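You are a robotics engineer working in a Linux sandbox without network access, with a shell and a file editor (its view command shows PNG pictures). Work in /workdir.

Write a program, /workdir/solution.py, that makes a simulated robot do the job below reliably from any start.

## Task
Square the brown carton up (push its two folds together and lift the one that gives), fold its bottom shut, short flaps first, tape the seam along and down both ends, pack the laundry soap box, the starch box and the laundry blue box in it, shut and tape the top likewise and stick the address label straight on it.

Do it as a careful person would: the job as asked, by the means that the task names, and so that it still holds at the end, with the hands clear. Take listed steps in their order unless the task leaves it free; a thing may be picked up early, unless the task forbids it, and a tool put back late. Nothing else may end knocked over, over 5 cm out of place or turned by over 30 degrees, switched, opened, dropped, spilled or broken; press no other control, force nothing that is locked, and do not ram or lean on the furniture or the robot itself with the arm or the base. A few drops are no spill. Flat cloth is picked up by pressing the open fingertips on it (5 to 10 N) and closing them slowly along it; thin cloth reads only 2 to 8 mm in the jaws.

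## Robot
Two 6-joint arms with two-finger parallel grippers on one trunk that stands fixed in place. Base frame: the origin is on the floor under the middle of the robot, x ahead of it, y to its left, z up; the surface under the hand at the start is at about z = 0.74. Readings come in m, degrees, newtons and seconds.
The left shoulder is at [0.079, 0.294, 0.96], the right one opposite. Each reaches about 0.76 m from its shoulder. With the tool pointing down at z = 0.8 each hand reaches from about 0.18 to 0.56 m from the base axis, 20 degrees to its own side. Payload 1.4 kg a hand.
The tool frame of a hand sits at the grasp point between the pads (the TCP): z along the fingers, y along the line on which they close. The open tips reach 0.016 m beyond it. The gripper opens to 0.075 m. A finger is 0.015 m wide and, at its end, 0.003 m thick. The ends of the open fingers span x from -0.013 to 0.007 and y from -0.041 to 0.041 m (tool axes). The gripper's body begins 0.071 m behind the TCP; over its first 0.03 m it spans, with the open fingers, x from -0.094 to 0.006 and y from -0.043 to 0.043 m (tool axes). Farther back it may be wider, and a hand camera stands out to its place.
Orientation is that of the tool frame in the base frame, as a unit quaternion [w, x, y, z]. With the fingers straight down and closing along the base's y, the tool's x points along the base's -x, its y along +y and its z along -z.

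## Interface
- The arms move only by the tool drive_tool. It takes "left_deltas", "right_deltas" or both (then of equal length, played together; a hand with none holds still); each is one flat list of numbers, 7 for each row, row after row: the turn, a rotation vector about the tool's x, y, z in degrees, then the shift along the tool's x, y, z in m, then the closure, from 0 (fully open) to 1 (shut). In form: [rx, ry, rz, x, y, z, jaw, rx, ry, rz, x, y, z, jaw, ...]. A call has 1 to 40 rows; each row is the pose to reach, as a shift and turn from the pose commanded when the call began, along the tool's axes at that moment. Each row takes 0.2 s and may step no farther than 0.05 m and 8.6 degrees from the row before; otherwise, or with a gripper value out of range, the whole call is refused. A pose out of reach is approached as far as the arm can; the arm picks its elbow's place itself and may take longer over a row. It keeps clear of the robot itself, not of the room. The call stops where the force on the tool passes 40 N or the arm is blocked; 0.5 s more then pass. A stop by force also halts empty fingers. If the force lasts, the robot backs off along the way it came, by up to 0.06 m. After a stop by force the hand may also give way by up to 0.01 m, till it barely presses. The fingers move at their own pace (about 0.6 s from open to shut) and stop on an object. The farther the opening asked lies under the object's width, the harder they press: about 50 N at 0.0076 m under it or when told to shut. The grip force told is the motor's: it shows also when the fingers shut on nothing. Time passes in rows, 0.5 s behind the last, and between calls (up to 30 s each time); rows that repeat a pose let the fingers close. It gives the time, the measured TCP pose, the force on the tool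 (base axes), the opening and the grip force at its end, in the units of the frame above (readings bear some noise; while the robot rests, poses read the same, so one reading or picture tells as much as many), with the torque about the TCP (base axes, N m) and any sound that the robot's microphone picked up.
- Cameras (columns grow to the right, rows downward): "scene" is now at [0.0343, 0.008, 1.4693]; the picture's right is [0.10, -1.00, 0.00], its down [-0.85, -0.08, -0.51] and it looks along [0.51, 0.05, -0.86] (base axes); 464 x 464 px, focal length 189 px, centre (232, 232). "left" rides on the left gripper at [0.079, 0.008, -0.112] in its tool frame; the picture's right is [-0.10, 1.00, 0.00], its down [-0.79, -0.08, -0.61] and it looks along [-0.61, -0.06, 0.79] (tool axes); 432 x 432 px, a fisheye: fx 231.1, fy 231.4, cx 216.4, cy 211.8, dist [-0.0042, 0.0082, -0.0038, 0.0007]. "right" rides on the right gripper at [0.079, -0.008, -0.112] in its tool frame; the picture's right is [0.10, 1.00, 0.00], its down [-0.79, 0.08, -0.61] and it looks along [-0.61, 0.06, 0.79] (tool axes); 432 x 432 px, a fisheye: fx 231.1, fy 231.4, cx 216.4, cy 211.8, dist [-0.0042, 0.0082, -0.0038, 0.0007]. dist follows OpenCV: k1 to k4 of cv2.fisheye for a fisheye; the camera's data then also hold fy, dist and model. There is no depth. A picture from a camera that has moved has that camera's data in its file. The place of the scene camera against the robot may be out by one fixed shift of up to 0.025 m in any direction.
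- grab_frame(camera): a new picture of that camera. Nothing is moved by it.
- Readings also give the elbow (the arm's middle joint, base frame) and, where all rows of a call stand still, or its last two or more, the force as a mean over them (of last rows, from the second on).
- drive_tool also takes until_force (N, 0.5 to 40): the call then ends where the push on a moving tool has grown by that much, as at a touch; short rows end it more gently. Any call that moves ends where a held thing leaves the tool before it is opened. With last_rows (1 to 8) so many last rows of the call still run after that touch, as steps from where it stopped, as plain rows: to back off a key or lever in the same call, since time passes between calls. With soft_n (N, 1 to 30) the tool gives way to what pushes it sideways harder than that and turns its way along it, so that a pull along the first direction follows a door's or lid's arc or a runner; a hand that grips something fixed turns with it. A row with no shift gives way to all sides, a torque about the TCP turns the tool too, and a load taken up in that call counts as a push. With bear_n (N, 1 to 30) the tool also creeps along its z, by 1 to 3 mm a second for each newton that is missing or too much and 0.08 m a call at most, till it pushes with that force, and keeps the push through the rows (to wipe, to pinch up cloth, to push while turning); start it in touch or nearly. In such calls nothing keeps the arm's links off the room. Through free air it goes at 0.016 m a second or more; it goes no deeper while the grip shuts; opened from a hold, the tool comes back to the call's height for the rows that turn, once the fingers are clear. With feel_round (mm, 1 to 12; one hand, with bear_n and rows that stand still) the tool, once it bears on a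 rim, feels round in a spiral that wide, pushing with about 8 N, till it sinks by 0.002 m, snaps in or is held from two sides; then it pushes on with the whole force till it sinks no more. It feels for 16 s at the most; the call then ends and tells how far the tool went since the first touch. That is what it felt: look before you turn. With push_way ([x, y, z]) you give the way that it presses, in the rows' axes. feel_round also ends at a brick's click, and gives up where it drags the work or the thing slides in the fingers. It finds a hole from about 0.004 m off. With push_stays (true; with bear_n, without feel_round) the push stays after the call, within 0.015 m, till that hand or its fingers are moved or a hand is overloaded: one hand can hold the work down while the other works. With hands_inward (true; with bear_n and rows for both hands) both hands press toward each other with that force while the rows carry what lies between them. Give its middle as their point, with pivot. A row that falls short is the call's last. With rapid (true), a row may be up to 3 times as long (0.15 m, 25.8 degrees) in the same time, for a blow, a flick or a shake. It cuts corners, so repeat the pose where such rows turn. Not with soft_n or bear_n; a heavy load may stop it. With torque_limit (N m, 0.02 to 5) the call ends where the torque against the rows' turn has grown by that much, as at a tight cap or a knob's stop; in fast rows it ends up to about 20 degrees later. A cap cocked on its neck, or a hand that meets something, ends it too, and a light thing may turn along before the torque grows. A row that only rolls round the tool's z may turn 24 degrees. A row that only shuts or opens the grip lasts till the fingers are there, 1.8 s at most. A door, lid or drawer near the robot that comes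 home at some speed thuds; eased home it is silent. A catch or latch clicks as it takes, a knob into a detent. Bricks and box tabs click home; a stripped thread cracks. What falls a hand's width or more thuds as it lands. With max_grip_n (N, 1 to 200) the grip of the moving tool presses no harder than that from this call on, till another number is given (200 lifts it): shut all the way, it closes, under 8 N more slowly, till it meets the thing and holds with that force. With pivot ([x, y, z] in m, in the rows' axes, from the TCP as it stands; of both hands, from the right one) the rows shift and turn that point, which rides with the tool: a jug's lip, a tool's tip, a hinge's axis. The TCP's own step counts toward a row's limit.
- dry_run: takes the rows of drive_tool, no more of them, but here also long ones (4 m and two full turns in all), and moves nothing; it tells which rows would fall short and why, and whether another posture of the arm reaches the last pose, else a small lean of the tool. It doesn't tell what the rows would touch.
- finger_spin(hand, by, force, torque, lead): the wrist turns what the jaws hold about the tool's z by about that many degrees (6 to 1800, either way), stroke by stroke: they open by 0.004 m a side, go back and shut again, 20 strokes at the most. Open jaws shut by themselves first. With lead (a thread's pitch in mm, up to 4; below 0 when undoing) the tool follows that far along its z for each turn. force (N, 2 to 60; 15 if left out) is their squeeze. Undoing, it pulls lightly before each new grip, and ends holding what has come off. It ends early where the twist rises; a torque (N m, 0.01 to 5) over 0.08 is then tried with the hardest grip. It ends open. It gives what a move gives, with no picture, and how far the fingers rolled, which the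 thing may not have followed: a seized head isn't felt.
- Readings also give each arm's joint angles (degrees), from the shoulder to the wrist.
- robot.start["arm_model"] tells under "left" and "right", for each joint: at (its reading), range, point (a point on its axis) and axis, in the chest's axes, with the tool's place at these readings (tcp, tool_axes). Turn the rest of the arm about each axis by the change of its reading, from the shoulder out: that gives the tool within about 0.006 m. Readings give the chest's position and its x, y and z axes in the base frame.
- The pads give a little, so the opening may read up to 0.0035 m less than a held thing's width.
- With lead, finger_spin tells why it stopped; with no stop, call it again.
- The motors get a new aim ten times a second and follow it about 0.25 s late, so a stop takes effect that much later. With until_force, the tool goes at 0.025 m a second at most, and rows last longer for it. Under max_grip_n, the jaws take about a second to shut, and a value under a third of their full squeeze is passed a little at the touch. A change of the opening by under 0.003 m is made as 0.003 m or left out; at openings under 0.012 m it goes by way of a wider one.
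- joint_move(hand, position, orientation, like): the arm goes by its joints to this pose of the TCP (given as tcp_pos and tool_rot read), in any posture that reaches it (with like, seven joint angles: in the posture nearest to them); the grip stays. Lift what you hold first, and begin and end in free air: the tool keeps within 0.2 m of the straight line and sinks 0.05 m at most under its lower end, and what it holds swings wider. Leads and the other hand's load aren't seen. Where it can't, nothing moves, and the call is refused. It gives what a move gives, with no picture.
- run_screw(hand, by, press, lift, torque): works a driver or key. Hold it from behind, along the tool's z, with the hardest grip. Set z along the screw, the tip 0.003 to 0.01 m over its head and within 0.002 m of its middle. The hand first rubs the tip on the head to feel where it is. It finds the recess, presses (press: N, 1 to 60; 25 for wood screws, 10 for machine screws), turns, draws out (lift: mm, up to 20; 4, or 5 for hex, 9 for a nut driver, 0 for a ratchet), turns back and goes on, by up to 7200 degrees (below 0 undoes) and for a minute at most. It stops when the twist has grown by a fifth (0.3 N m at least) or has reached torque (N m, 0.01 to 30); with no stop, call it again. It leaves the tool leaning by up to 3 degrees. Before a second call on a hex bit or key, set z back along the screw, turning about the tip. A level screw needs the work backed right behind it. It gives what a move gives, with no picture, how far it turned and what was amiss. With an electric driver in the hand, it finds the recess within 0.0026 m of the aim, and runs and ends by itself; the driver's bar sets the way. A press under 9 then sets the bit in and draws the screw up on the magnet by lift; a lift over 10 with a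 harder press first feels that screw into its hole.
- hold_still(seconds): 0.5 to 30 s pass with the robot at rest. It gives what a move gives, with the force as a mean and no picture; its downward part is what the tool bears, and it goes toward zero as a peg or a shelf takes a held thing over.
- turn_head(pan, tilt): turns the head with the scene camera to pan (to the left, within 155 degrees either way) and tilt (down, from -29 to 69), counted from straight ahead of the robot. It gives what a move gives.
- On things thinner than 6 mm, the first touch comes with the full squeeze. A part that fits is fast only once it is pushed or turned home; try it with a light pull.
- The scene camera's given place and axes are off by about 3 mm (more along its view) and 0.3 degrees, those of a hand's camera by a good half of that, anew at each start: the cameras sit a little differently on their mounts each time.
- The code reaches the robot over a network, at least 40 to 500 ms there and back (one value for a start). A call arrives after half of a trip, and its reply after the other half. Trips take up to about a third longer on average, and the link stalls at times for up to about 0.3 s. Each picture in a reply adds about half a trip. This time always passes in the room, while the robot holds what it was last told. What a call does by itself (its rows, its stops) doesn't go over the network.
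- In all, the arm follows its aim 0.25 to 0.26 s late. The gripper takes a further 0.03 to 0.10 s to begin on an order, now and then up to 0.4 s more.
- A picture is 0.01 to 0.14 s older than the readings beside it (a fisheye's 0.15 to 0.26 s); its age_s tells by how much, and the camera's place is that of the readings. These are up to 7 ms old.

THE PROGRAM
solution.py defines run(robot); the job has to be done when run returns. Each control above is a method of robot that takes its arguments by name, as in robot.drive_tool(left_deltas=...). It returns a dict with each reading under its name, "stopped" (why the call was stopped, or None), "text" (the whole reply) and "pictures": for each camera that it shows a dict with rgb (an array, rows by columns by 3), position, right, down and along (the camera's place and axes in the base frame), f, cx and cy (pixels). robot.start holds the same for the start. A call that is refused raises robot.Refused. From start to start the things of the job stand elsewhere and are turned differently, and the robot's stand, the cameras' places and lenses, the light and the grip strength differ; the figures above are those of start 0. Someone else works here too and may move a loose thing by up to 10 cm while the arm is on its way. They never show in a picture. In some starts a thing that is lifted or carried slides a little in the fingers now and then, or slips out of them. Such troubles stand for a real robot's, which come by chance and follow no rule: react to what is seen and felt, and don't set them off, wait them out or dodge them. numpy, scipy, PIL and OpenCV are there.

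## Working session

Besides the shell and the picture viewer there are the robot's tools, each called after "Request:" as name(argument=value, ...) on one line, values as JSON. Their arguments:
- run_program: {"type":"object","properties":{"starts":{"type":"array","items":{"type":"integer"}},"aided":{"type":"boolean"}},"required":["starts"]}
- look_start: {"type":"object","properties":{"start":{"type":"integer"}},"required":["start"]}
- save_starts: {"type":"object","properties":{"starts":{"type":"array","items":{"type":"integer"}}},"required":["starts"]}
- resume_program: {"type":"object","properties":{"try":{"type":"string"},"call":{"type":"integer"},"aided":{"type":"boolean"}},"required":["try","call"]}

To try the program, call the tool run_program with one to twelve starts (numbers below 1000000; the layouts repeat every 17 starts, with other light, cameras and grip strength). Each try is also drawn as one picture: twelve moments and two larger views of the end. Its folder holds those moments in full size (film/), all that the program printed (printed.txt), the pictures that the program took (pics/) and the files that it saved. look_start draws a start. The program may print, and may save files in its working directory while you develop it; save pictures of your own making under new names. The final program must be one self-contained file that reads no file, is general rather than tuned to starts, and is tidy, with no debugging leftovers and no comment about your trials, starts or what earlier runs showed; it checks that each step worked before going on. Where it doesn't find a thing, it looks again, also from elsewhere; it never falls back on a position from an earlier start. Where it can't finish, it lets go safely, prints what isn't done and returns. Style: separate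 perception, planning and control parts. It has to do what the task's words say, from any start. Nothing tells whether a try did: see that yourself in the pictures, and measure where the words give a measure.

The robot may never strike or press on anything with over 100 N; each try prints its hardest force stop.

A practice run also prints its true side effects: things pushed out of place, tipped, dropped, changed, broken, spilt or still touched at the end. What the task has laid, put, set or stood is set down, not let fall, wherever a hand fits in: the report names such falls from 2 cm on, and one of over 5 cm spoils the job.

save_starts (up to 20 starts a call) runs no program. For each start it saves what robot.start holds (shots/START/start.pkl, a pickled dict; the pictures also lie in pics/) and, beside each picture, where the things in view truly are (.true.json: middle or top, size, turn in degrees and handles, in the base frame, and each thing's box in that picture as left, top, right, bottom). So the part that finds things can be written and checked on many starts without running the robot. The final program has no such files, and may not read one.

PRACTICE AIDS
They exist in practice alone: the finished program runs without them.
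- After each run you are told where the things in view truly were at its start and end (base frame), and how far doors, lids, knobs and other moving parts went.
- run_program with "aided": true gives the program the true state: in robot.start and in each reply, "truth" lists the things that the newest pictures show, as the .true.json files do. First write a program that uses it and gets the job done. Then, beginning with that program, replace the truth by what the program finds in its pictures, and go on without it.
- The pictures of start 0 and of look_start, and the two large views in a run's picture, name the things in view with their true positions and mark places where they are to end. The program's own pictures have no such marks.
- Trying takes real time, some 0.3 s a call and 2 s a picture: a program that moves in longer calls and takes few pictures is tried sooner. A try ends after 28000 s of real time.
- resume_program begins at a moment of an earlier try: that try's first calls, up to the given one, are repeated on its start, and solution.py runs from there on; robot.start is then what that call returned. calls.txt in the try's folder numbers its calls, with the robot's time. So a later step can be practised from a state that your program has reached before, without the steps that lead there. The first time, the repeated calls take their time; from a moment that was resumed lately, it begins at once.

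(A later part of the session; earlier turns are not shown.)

View /workdir/v/a.png

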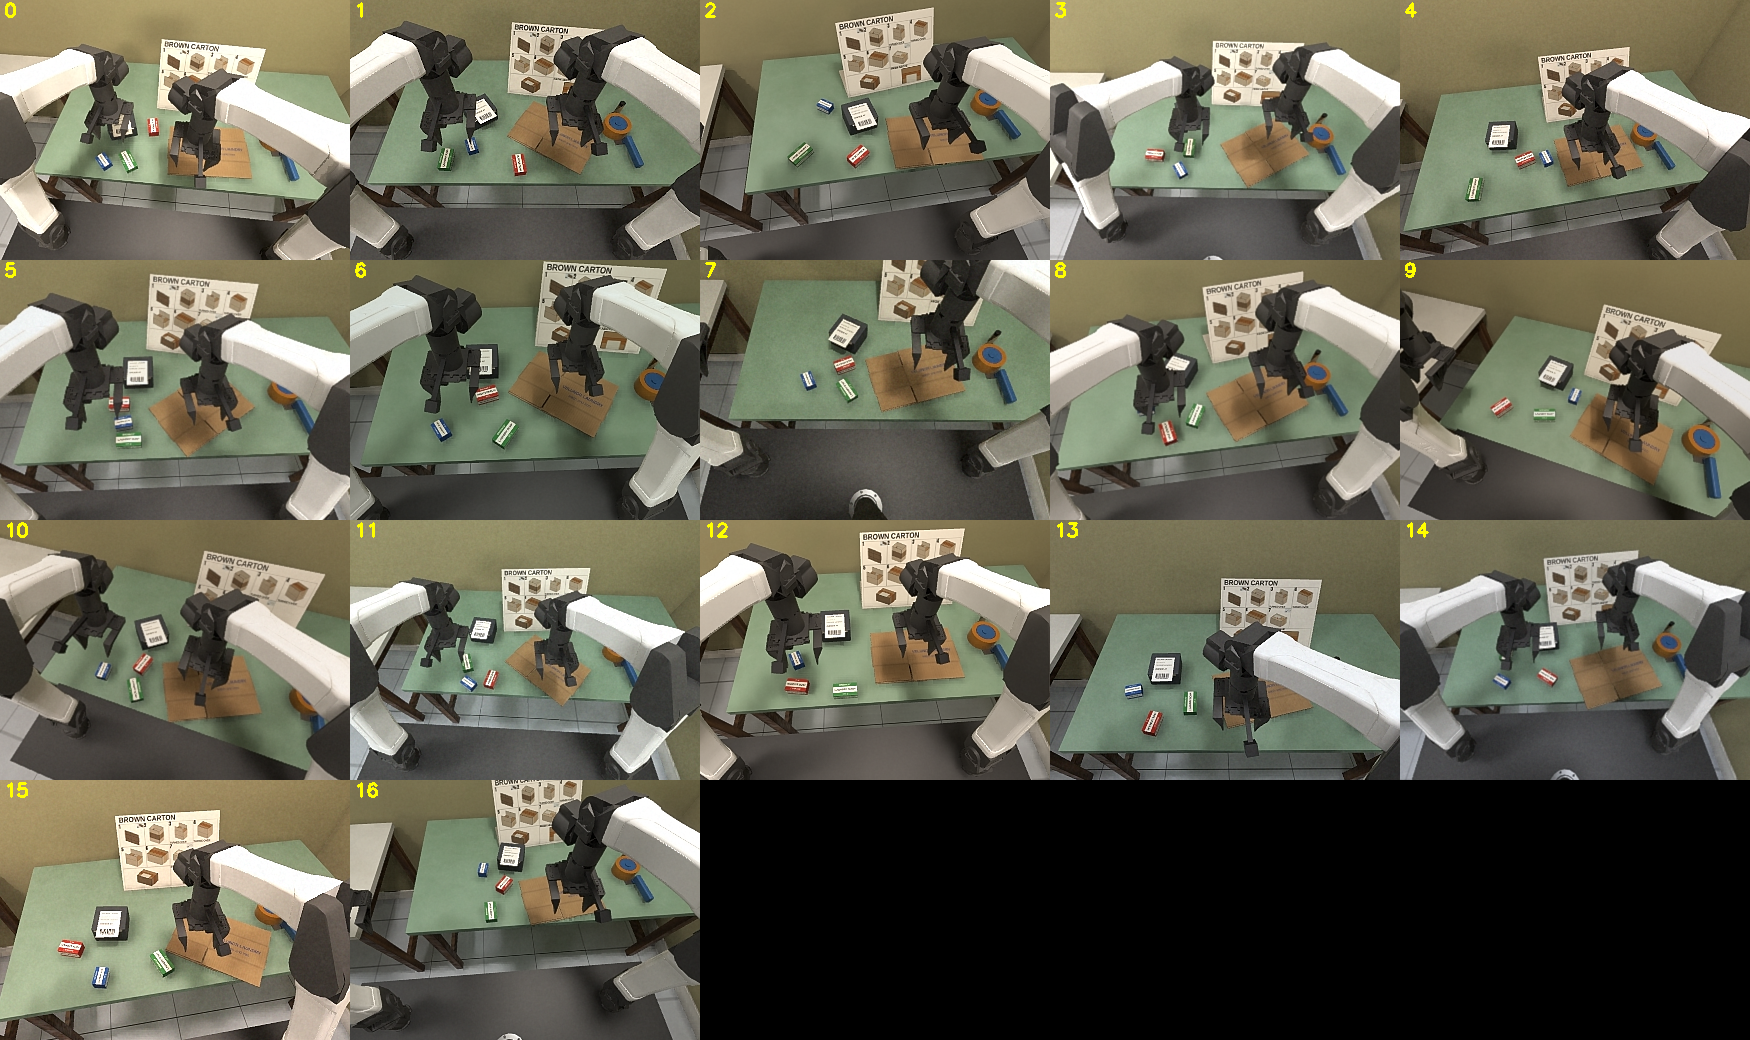

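```bash
cd /workdir; ls; wc -l src/* exp/common.py; cat src/10_geometry.py
```

```text
__pycache__
armerr.pkl
chk.py
exp
fake.py
go.sh
kin_fit.py
lay.py
lg.sh
lib.py
lq.sh
mk.sh
mont.py
off.py
pics
runs
sc.sh
shots
solution.py
src
start0
t1.py
t10.py
t11.py
t12.py
t13.py
t14.py
t15.py
t16.py
t17.py
t18.py
t19.py
t2.py
t20.py
t21.py
t22.py
t23.py
t24.py
t25.py
t26.py
t27.py
t28.py
t29.py
t3.py
t4.py
t5.py
t6.py
t7.py
t8.py
t9.py
t_kin.py
up.py
v
z.py
  205 src/10_geometry.py
   61 src/12_things.py
   44 src/15_view.py
  127 src/20_control.py
   77 src/30_planning.py
   63 src/dev.py
  385 exp/common.py
  962 total
import cv2
import numpy as np
from scipy.optimize import least_squares
from scipy.spatial.distance import cdist
from scipy.spatial.transform import Rotation


# ============================================================================
# Geometry
# ============================================================================

X, Y, Z = np.eye(3)


def vec(*values):
    return np.array(values, float)


def unit(v):
    v = np.asarray(v, float)
    return v / np.linalg.norm(v)


def rot(axis, degrees):
    return Rotation.from_rotvec(unit(axis) * np.radians(degrees)).as_matrix()


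def rotvec(R):
    """Rotation vector of R, in degrees."""
    return np.degrees(Rotation.from_matrix(R).as_rotvec())


def from_rotvec(degrees):
    return Rotation.from_rotvec(np.radians(degrees)).as_matrix()


def frame(z, x):
    """Axes with z as given and x as near to the given one as can be."""
    z = unit(z)
    x = unit(np.asarray(x, float) - z * np.dot(x, z))
    return np.column_stack([x, np.cross(z, x), z])


def heading(degrees):
    return vec(np.cos(np.radians(degrees)), np.sin(np.radians(degrees)), 0.0)


def yaw_of(v):
    return float(np.degrees(np.arctan2(v[1], v[0])))


def wrap(degrees, period=360.0):
    return (degrees + period / 2) % period - period / 2


class Pose:
    """A place p and axes R; `a * b` chains poses and `a(points)` carries points."""

    def __init__(self, p=(0, 0, 0), R=None):
        self.p = np.array(p, float)
        self.R = np.eye(3) if R is None else np.array(R, float)

    def __mul__(self, other):
        return Pose(self.p + self.R @ other.p, self.R @ other.R)

    def __call__(self, points):
        return np.asarray(points, float) @ self.R.T + self.p

    def inv(self):
        return Pose(-self.R.T @ self.p, self.R.T)

    def shifted(self, d):
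        return Pose(self.p + d, self.R)

    def turned(self, R, about=None):
        about = self.p if about is None else about
        return Pose(about + R @ (self.p - about), R @ self.R)

    def toward(self, other, t):
        turn = from_rotvec(t * rotvec(self.R.T @ other.R))
        return Pose(self.p + t * (other.p - self.p), self.R @ turn)

    def gap(self, other):
        """Distance in metres and in degrees."""
        return np.linalg.norm(self.p - other.p), np.linalg.norm(rotvec(self.R.T @ other.R))

    def quaternion(self):
        return [float(v) for v in np.roll(Rotation.from_matrix(self.R).as_quat(), 1)]

    @staticmethod
    def from_quaternion(p, q):
        return Pose(p, Rotation.from_quat(np.roll(q, -1)).as_matrix())


DOWN = frame(-Z, -X)


# ============================================================================
# Arm model
# ============================================================================

HANDS = ("left", "right")
SIDE = {"left": 1.0, "right": -1.0}
UPPER_ARM, FOREARM, FOREARM_CRANK, WRIST_LINK = 0.264, 0.2523, 13.76, 0.074
TCP_FROM_WRIST = vec(0.044, 0.0, 0.1663)
JOINT_LOW = vec(-148, -88, 2, -88, 2, -118)
JOINT_HIGH = vec(173, 118, 175, 88, 178, 118)


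def arm_base(hand):
    return vec(0.06, 0.3 * SIDE[hand], 0.96)


def solve_arm(hand, pose):
    """Joint angles for a tool pose and their least distance from a limit (below 0: out of reach)."""
    wrist = pose.p - pose.R @ TCP_FROM_WRIST - arm_base(hand)
    azimuth = yaw_of(wrist)
    out = heading(azimuth)
    across = np.cross(Z, out)
    z = pose.R[:, 2]
    swing = np.degrees(np.arcsin(np.clip(z @ across, -1, 1)))
    pitch = np.arctan2(z @ out, z[2]) % (2 * np.pi)
    if pitch > 1.75 * np.pi:
        pitch -= 2 * np.pi
    r = wrist @ out - 0.02 - WRIST_LINK * np.sin(pitch)
    h = wrist[2] - WRIST_LINK * np.cos(pitch)
    span = np.hypot(r, h)
    cosine = (span ** 2 - UPPER_ARM ** 2 - FOREARM ** 2) / (2 * UPPER_ARM * FOREARM)
    bend = np.arccos(np.clip(cosine, -1, 1))
    shoulder = np.degrees(np.arctan2(r, h) - np.arctan2(FOREARM * np.sin(bend), UPPER_ARM + FOREARM * np.cos(bend)))
    elbow = np.degrees(bend) + FOREARM_CRANK
    x_rest = np.cos(pitch) * out - np.sin(pitch) * Z
    roll = np.degrees(np.arctan2(np.cross(x_rest, pose.R[:, 0]) @ z, x_rest @ pose.R[:, 0]))
    side = SIDE[hand]
    joints = vec(-side * azimuth, shoulder, elbow, np.degrees(pitch) - shoulder - elbow, 90 + side * swing, -side * roll)
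    stretch = 1000 * (UPPER_ARM + FOREARM - 0.004 - span)
    return joints, float(min(np.min(joints - JOINT_LOW), np.min(JOINT_HIGH - joints), stretch))


def arm_links(hand, joints):
    """Shoulder, elbow, wrist pitch joint and wrist centre, and the tool's pose."""
    side = SIDE[hand]
    out = heading(-side * joints[0])
    across = np.cross(Z, out)

    def lean(degrees):
        return np.sin(np.radians(degrees)) * out + np.cos(np.radians(degrees)) * Z

    shoulder = arm_base(hand) + 0.02 * out
    elbow = shoulder + UPPER_ARM * lean(joints[1])
    knuckle = elbow + FOREARM * lean(joints[1] + joints[2] - FOREARM_CRANK)
    pitch = joints[1] + joints[2] + joints[3]
    wrist = knuckle + WRIST_LINK * lean(pitch)
    swing = np.radians(side * (joints[4] - 90))
    z = np.cos(swing) * lean(pitch) + np.sin(swing) * across
    R = rot(z, -side * joints[5]) @ frame(z, lean(pitch + 90))
    return np.array([shoulder, elbow, knuckle, wrist]), Pose(wrist + R @ TCP_FROM_WRIST, R)


def reach_margin(hand, *poses):
    return min(solve_arm(hand, pose)[1] for pose in poses)


def arm_jacobian(hand, joints):
    """Tool velocity and spin (6 x 6, base axes) for each joint's turning, per radian."""
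    side = SIDE[hand]
    (shoulder, elbow, knuckle, wrist), tool = arm_links(hand, joints)
    across = np.cross(Z, heading(-side * joints[0]))
    axes = np.array([-side * Z, across, across, across, side * np.cross(unit(wrist - knuckle), across), -side * tool.R[:, 2]])
    points = np.array([arm_base(hand), shoulder, elbow, knuckle, wrist, wrist])
    return np.vstack([np.cross(axes, tool.p - points).T, axes.T])


JOINT_STIFFNESS = vec(4.2, 4.2, 4.2, 0.24, 0.24, 0.2)   # N m per degree


def pressing(hand, pose, force, at=None):
    """The pose to command so that the soft arm stands at `pose` and exerts `force` at the point `at`."""
    joints = solve_arm(hand, pose)[0]
    lever = 0.016 * pose.R[:, 2] if at is None else at - pose.p
    torques = arm_jacobian(hand, joints).T @ np.r_[force, np.cross(lever, force)]
    return arm_links(hand, joints + torques / JOINT_STIFFNESS)[1]


class ArmError:
    """How a hand truly stands against its reading: shifts of the arm's base, its joints and the tool."""

    SPREAD = vec(*[0.012, 0.005, 0.005], *[0.8] * 3, *[0.7, 0.8, 0.8, 2.2, 1.5, 1.8], *[0.002] * 3, *[0.5] * 3)

    def __init__(self, hand, values=None):
        self.hand = hand
        self.values = np.zeros(len(self.SPREAD)) if values is None else values

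    def true(self, read):
        base_shift, base_turn, joint_shift, tool_shift, tool_turn = np.split(self.values, [3, 6, 12, 15])
        joints = solve_arm(self.hand, read)[0]
        bent = arm_links(self.hand, joints + joint_shift)[1] * arm_links(self.hand, joints)[1].inv() * read
        tool = bent * Pose(tool_shift, from_rotvec(tool_turn))
        return tool.turned(from_rotvec(base_turn), arm_base(self.hand)).shifted(base_shift)

    def read(self, true):
        read = true
        for _ in range(3):
            read = read * self.true(read).inv() * true
        return read
```

```bash
cd /workdir; cat src/12_things.py src/15_view.py src/20_control.py src/30_planning.py
```

```text
# ============================================================================
# Shapes of the things
# ============================================================================

TABLE_Z = 0.74


class Block:
    """An oblong with its middle and axes at `pose`."""

    def __init__(self, pose, size):
        self.pose = pose
        self.half = np.asarray(size, float) / 2

    def distance(self, points):
        q = np.abs((points - self.pose.p) @ self.pose.R) - self.half
        return np.linalg.norm(np.maximum(q, 0), axis=-1) + np.minimum(q.max(axis=-1), 0)


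LENGTH, WIDTH, HEIGHT = 0.200, 0.140, 0.096   # between the creases
CARD, FLAP = 0.004, 0.072
BOTTOM, TOP = -1, 1
LEFT, BACK, RIGHT, FRONT = range(4)
SHORT_WALLS, LONG_WALLS = (LEFT, RIGHT), (BACK, FRONT)


class Carton:
    """The carton's frame has x to its left wall, y to its back wall and z to its top.

    `square` is the angle by which it is opened (90: square); a flap's angle is 90 when it is shut.
    """

    def __init__(self, pose, square=90.0):
        self.pose = pose
        self.square = square
        self.flaps = {(end, wall): 0.0 for end in (BOTTOM, TOP) for wall in range(4)}

    def wall(self, wall):
        """A wall's middle, with x along it, y to the inside and z to the carton's top; and its length."""
        long_side, short_side = LENGTH * X, WIDTH * heading(180 - self.square)
        along = (short_side, -long_side, -short_side, long_side)[wall]
        middle = (long_side, short_side, -long_side, -short_side)[wall] / 2
        R = frame(Z, along)
        return self.pose * Pose(middle - CARD / 2 * R[:, 1], R), np.linalg.norm(along)

    def hinge(self, end, wall):
        """A flap's hinge, with x along it, y to the inside and z the way that the open flap stands."""
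        pose, _ = self.wall(wall)
        rise = HEIGHT / 2 - (CARD if wall in SHORT_WALLS else 0)
        return pose * Pose(end * rise * Z, np.diag([end, 1, end]))

    def flap(self, end, wall):
        pose = self.hinge(end, wall) * Pose(R=rot(X, -self.flaps[end, wall])) * Pose(FLAP / 2 * Z)
        return Block(pose, (self.wall(wall)[1] - 0.006, CARD, FLAP))

    def blocks(self):
        walls = [Block(pose, (length, CARD, HEIGHT - 2 * CARD * (wall in SHORT_WALLS)))
                 for wall in range(4) for pose, length in [self.wall(wall)]]
        return walls + [self.flap(*key) for key in self.flaps]


# ============================================================================
# Cameras
# ============================================================================

class View:
    """A picture with its camera: projects points and casts rays in the base frame."""

    def __init__(self, picture):
        self.rgb = np.asarray(picture["rgb"], np.uint8)
        axes = np.column_stack([picture["right"], picture["down"], picture["along"]])
        self.pose = Pose(picture["position"], Rotation.from_matrix(axes).as_matrix())
        self.focal = vec(picture["f"], picture.get("fy", picture["f"]))
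        self.centre = vec(picture["cx"], picture["cy"]) - 0.5
        self.dist = np.asarray(picture["dist"], float) if picture.get("model") == "fisheye" else None

    def _bent(self, angle):
        return angle * (1 + sum(k * angle ** (2 * i + 2) for i, k in enumerate(self.dist)))

    def project(self, points):
        q = (np.asarray(points, float) - self.pose.p) @ self.pose.R
        if self.dist is None:
            return q[..., :2] / np.maximum(q[..., 2:], 1e-3) * self.focal + self.centre
        radius = np.maximum(np.linalg.norm(q[..., :2], axis=-1, keepdims=True), 1e-9)
        return q[..., :2] / radius * self._bent(np.arctan2(radius, q[..., 2:])) * self.focal + self.centre

    def rays(self, pixels):
        q = (np.asarray(pixels, float) - self.centre) / self.focal
        radius = np.maximum(np.linalg.norm(q, axis=-1, keepdims=True), 1e-9)
        if self.dist is None:
            angle = np.arctan(radius)
        else:
            angle = radius
            for _ in range(4):
                angle = angle + radius - self._bent(angle)
        return np.concatenate([q / radius * np.sin(angle), np.cos(angle)], axis=-1) @ self.pose.R.T

    def on_plane(self, pixels, point, normal=Z):
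        rays = self.rays(pixels)
        return self.pose.p + rays * (np.dot(point - self.pose.p, normal) / (rays @ normal))[..., None]

    def on_level(self, pixels, z):
        return self.on_plane(pixels, z * Z)


# ============================================================================
# Control
# ============================================================================

ROW_TIME, MAX_ROWS = 0.2, 40
FULL_OPENING = 0.075
OPEN, SHUT = 0.0, 1.0


class StepFailed(Exception):
    pass


def jaw_for(opening):
    return float(np.clip(1 - opening / FULL_OPENING, 0, 1))


class Arms:
    """Moves the hands through poses of the base frame and keeps the newest readings."""

    def __init__(self, robot):
        self.robot = robot
        self.reading = robot.start
        self.error = {hand: ArmError(hand) for hand in HANDS}
        self.aim = {hand: self.read_pose(hand) for hand in HANDS}
        self.jaw = {hand: SHUT if self.reading[hand + "_grip_force"] > 5 else jaw_for(self.opening(hand)) for hand in HANDS}

    def read_pose(self, hand):
        return Pose.from_quaternion(self.reading[hand + "_tcp_pos"], self.reading[hand + "_tool_rot"])

    def pose(self, hand):
        """Where the hand stands."""
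        return self.error[hand].true(self.read_pose(hand))

    def goal(self, hand):
        """Where the hand was last sent."""
        return self.error[hand].true(self.aim[hand])

    def rest(self, hand):
        """In free air: counts further moves from where the hand has come to rest."""
        self.aim[hand] = self.read_pose(hand)

    def force(self, hand):
        return np.array(self.reading[hand + "_force"])

    def opening(self, hand):
        return self.reading[hand + "_opening"]

    def joints(self, hand):
        return np.delete(self.reading[hand + "_joint angles"], 2)

    def play(self, rows, **options):
        """Plays rows {hand: [(pose, jaw), ...]}; returns why it was stopped, or None."""
        count = len(next(iter(rows.values())))
        for first in range(0, count, MAX_ROWS):
            deltas = {}
            for hand, steps in rows.items():
                back = self.aim[hand].inv()
                flat = []
                for pose, jaw in steps[first:first + MAX_ROWS]:
                    step = back * pose
                    flat += [*rotvec(step.R), *step.p, jaw]
                deltas[hand + "_deltas"] = [round(float(v), 5) for v in flat]
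            self.reading = self.robot.drive_tool(**deltas, **options)
            stopped = self.reading["stopped"] or ("out of reach" if "out of reach" in self.reading["text"] else None)
            for hand, steps in rows.items():
                self.aim[hand], self.jaw[hand] = steps[first:first + MAX_ROWS][-1]
                if stopped or "bear_n" in options or "soft_n" in options:
                    self.aim[hand] = self.read_pose(hand)
            if stopped:
                return stopped
        return None

    def follow(self, paths, speed=0.15, spin=40.0, **options):
        """Moves hands together along {hand: [pose or (pose, jaw), ...]}, in straight pieces."""
        rows = {hand: [] for hand in paths}
        at = {hand: (self.aim[hand], self.jaw[hand]) for hand in paths}
        for stops in zip(*paths.values()):
            goals = {hand: stop if isinstance(stop, tuple) else (stop, at[hand][1]) for hand, stop in zip(paths, stops)}
            goals = {hand: (self.error[hand].read(pose), jaw) for hand, (pose, jaw) in goals.items()}
            gaps = np.array([at[hand][0].gap(goals[hand][0]) for hand in paths]).max(axis=0)
            count = max(1, int(np.ceil(max(gaps[0] / speed, gaps[1] / spin) / ROW_TIME - 1e-6)))
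            for hand in paths:
                (a, jaw_a), (b, jaw_b) = at[hand], goals[hand]
                rows[hand] += [(a.toward(b, t), jaw_a + t * (jaw_b - jaw_a)) for t in np.arange(1, count + 1) / count]
            at = goals
        return self.play(rows, **options)

    def move(self, hand, *stops, **options):
        return self.follow({hand: list(stops)}, **options)

    def shift(self, hand, d, **options):
        return self.move(hand, self.goal(hand).shifted(d), **options)

    def grip(self, hand, jaw, **options):
        return self.play({hand: [(self.aim[hand], jaw)]}, **options)

    def balls(self, hand):
        return arm_balls(hand, solve_arm(hand, self.pose(hand))[0], hand_balls(self.opening(hand)))

    def travel(self, hand, pose, blocks, jaw=None, load=None, speed=0.22):
        """Takes a hand to a pose through free air, clear of the blocks and of the other arm."""
        jaw = self.jaw[hand] if jaw is None else jaw
        on_tool = np.vstack([hand_balls(self.opening(hand)), hand_balls(FULL_OPENING * (1 - jaw)) if load is None else load])
        other = self.balls(HANDS[hand == "left"])
        (start, _), (goal, margin) = solve_arm(hand, self.goal(hand)), solve_arm(hand, pose)
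        way = margin > 0 and find_way(start, goal, lambda joints: clearance(arm_balls(hand, joints, on_tool), blocks, other))
        if not way:
            raise StepFailed(f"the {hand} hand finds no clear way")
        postures = np.vstack([joint_line(a, b, 2.0)[1:] for a, b in zip(way, way[1:])])
        poses = [self.goal(hand)] + [arm_links(hand, joints)[1] for joints in postures]
        steps = np.array([a.gap(b) for a, b in zip(poses, poses[1:])])
        elapsed = np.r_[0, np.cumsum(np.maximum(steps[:, 0] / speed, steps[:, 1] / 38.0))]
        progress = np.linspace(0, 1, 2 + int(elapsed[-1] / ROW_TIME))[1:]
        places = np.interp(progress * elapsed[-1], elapsed, np.arange(len(poses)))
        rows = [poses[min(int(at), len(poses) - 2)].toward(poses[min(int(at) + 1, len(poses) - 1)], at - min(int(at), len(poses) - 2)) for at in places]
        rows = [(self.error[hand].read(row), self.jaw[hand] + t * (jaw - self.jaw[hand])) for row, t in zip(rows, progress)]
        if self.play({hand: rows}):
            raise StepFailed(f"the {hand} hand was stopped on its way")

    def wait(self, seconds):
        self.reading = self.robot.hold_still(seconds=seconds)

    def look(self, camera):
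        return View(self.robot.grab_frame(camera=camera)["pictures"][camera])


# ============================================================================
# Planning
# ============================================================================

def hand_balls(opening):
    """Balls (x, y, z, radius in tool axes) that cover a hand; those of the fingertips come first."""
    balls = []
    for z, back, thickness in ((0.0145, -0.007, 0.003), (0.002, -0.018, 0.006), (-0.011, -0.03, 0.009), (-0.024, -0.043, 0.013),
                               (-0.037, -0.057, 0.017), (-0.049, -0.076, 0.021), (-0.061, -0.094, 0.024)):
        for x in np.linspace(0.008 - thickness / 2, back + thickness / 2, 2 + int(-back / 0.024)):
            balls += [(x, side * (opening + thickness) / 2, z, thickness / 2 + 0.001) for side in (-1, 1)]
    balls += [(x, y, -0.083, 0.014) for x in np.linspace(-0.082, -0.006, 4) for y in np.linspace(-0.032, 0.032, 4)]
    balls += [(-0.078, 0, -0.1, 0.018)] + [(-0.042, 0, z, 0.031) for z in np.linspace(-0.11, -0.19, 4)]
    balls += [(x, 0, -0.12, 0.010) for x in (0.0, 0.02, 0.04, 0.06)] + [(0.086, 0, -0.121, 0.024)]
    return np.array(balls)


def carried(pose, balls):
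    return np.column_stack([pose(balls[:, :3]), balls[:, 3]])


def arm_balls(hand, joints, on_tool):
    """Balls that cover an arm, with the balls `on_tool` riding on its tool."""
    (shoulder, elbow, knuckle, wrist), tool = arm_links(hand, joints)
    across = np.cross(Z, heading(-SIDE[hand] * joints[0]))
    crank = elbow + 0.06 * rot(across, FOREARM_CRANK - 90) @ unit(knuckle - elbow)
    outward = np.cross(unit(wrist - knuckle), across)
    links = [np.linspace([*(shoulder + elbow) / 2, 0.05], [*elbow, 0.07], 3), np.linspace([*crank, 0.06], [*knuckle, 0.048], 7),
             [[*wrist + 0.072 * outward, 0.055], [*wrist + 0.04 * outward, 0.045], [*(wrist + knuckle) / 2 + 0.04 * outward, 0.045]]]
    return np.vstack([carried(tool, on_tool), *links])


def clearance(balls, blocks=(), others=None):
    """Least gap between the balls and the blocks or other balls."""
    gaps = [np.min(block.distance(balls[:, :3]) - balls[:, 3]) for block in blocks]
    if others is not None:
        gaps.append(np.min(cdist(balls[:, :3], others[:, :3]) - balls[:, 3:] - others[:, 3]))
    return float(min(gaps, default=1.0))


def joint_line(a, b, step=4.0):
    return np.linspace(a, b, 2 + int(np.abs(b - a).max() / step))


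def find_way(start, goal, gap_at, wanted=0.03):
    """Joint postures from start to goal that keep `wanted` clear, or as clear as the ends are."""
    ends = [(start, gap_at(start)), (goal, gap_at(goal))]

    def clear(a, b):
        line = joint_line(a, b)
        for joints in line[np.argsort(np.abs(np.linspace(-1, 1, len(line))))]:
            needed = min([wanted] + [gap - 0.003 + 0.001 * np.abs(joints - end).max() for end, gap in ends])
            if gap_at(joints) < needed:
                return False
        return True

    if clear(start, goal):
        return [start, goal]
    random = np.random.default_rng(0)
    trees = [[[start]], [[goal]]]
    for attempt in range(400):
        own, other = trees[attempt % 2], trees[1 - attempt % 2]
        branch = own[random.integers(len(own))]
        toward = (other[0][0] - branch[-1]) * random.uniform(0, 0.6)
        via = branch[-1] + toward + random.normal(vec(0, -10, -8, 0, 0, 0), min(8 + attempt / 6, 30))
        via = np.clip(via, JOINT_LOW + 5, JOINT_HIGH - 5)
        if not clear(branch[-1], via):
            continue
        own.append(branch + [via])
        nearest = min(other, key=lambda way: np.abs(way[-1] - via).max())
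        for rest in (other[0], nearest):
            if clear(via, rest[-1]):
                way = own[-1] + rest[::-1]
                return way[::-1] if attempt % 2 else way
    return None
```

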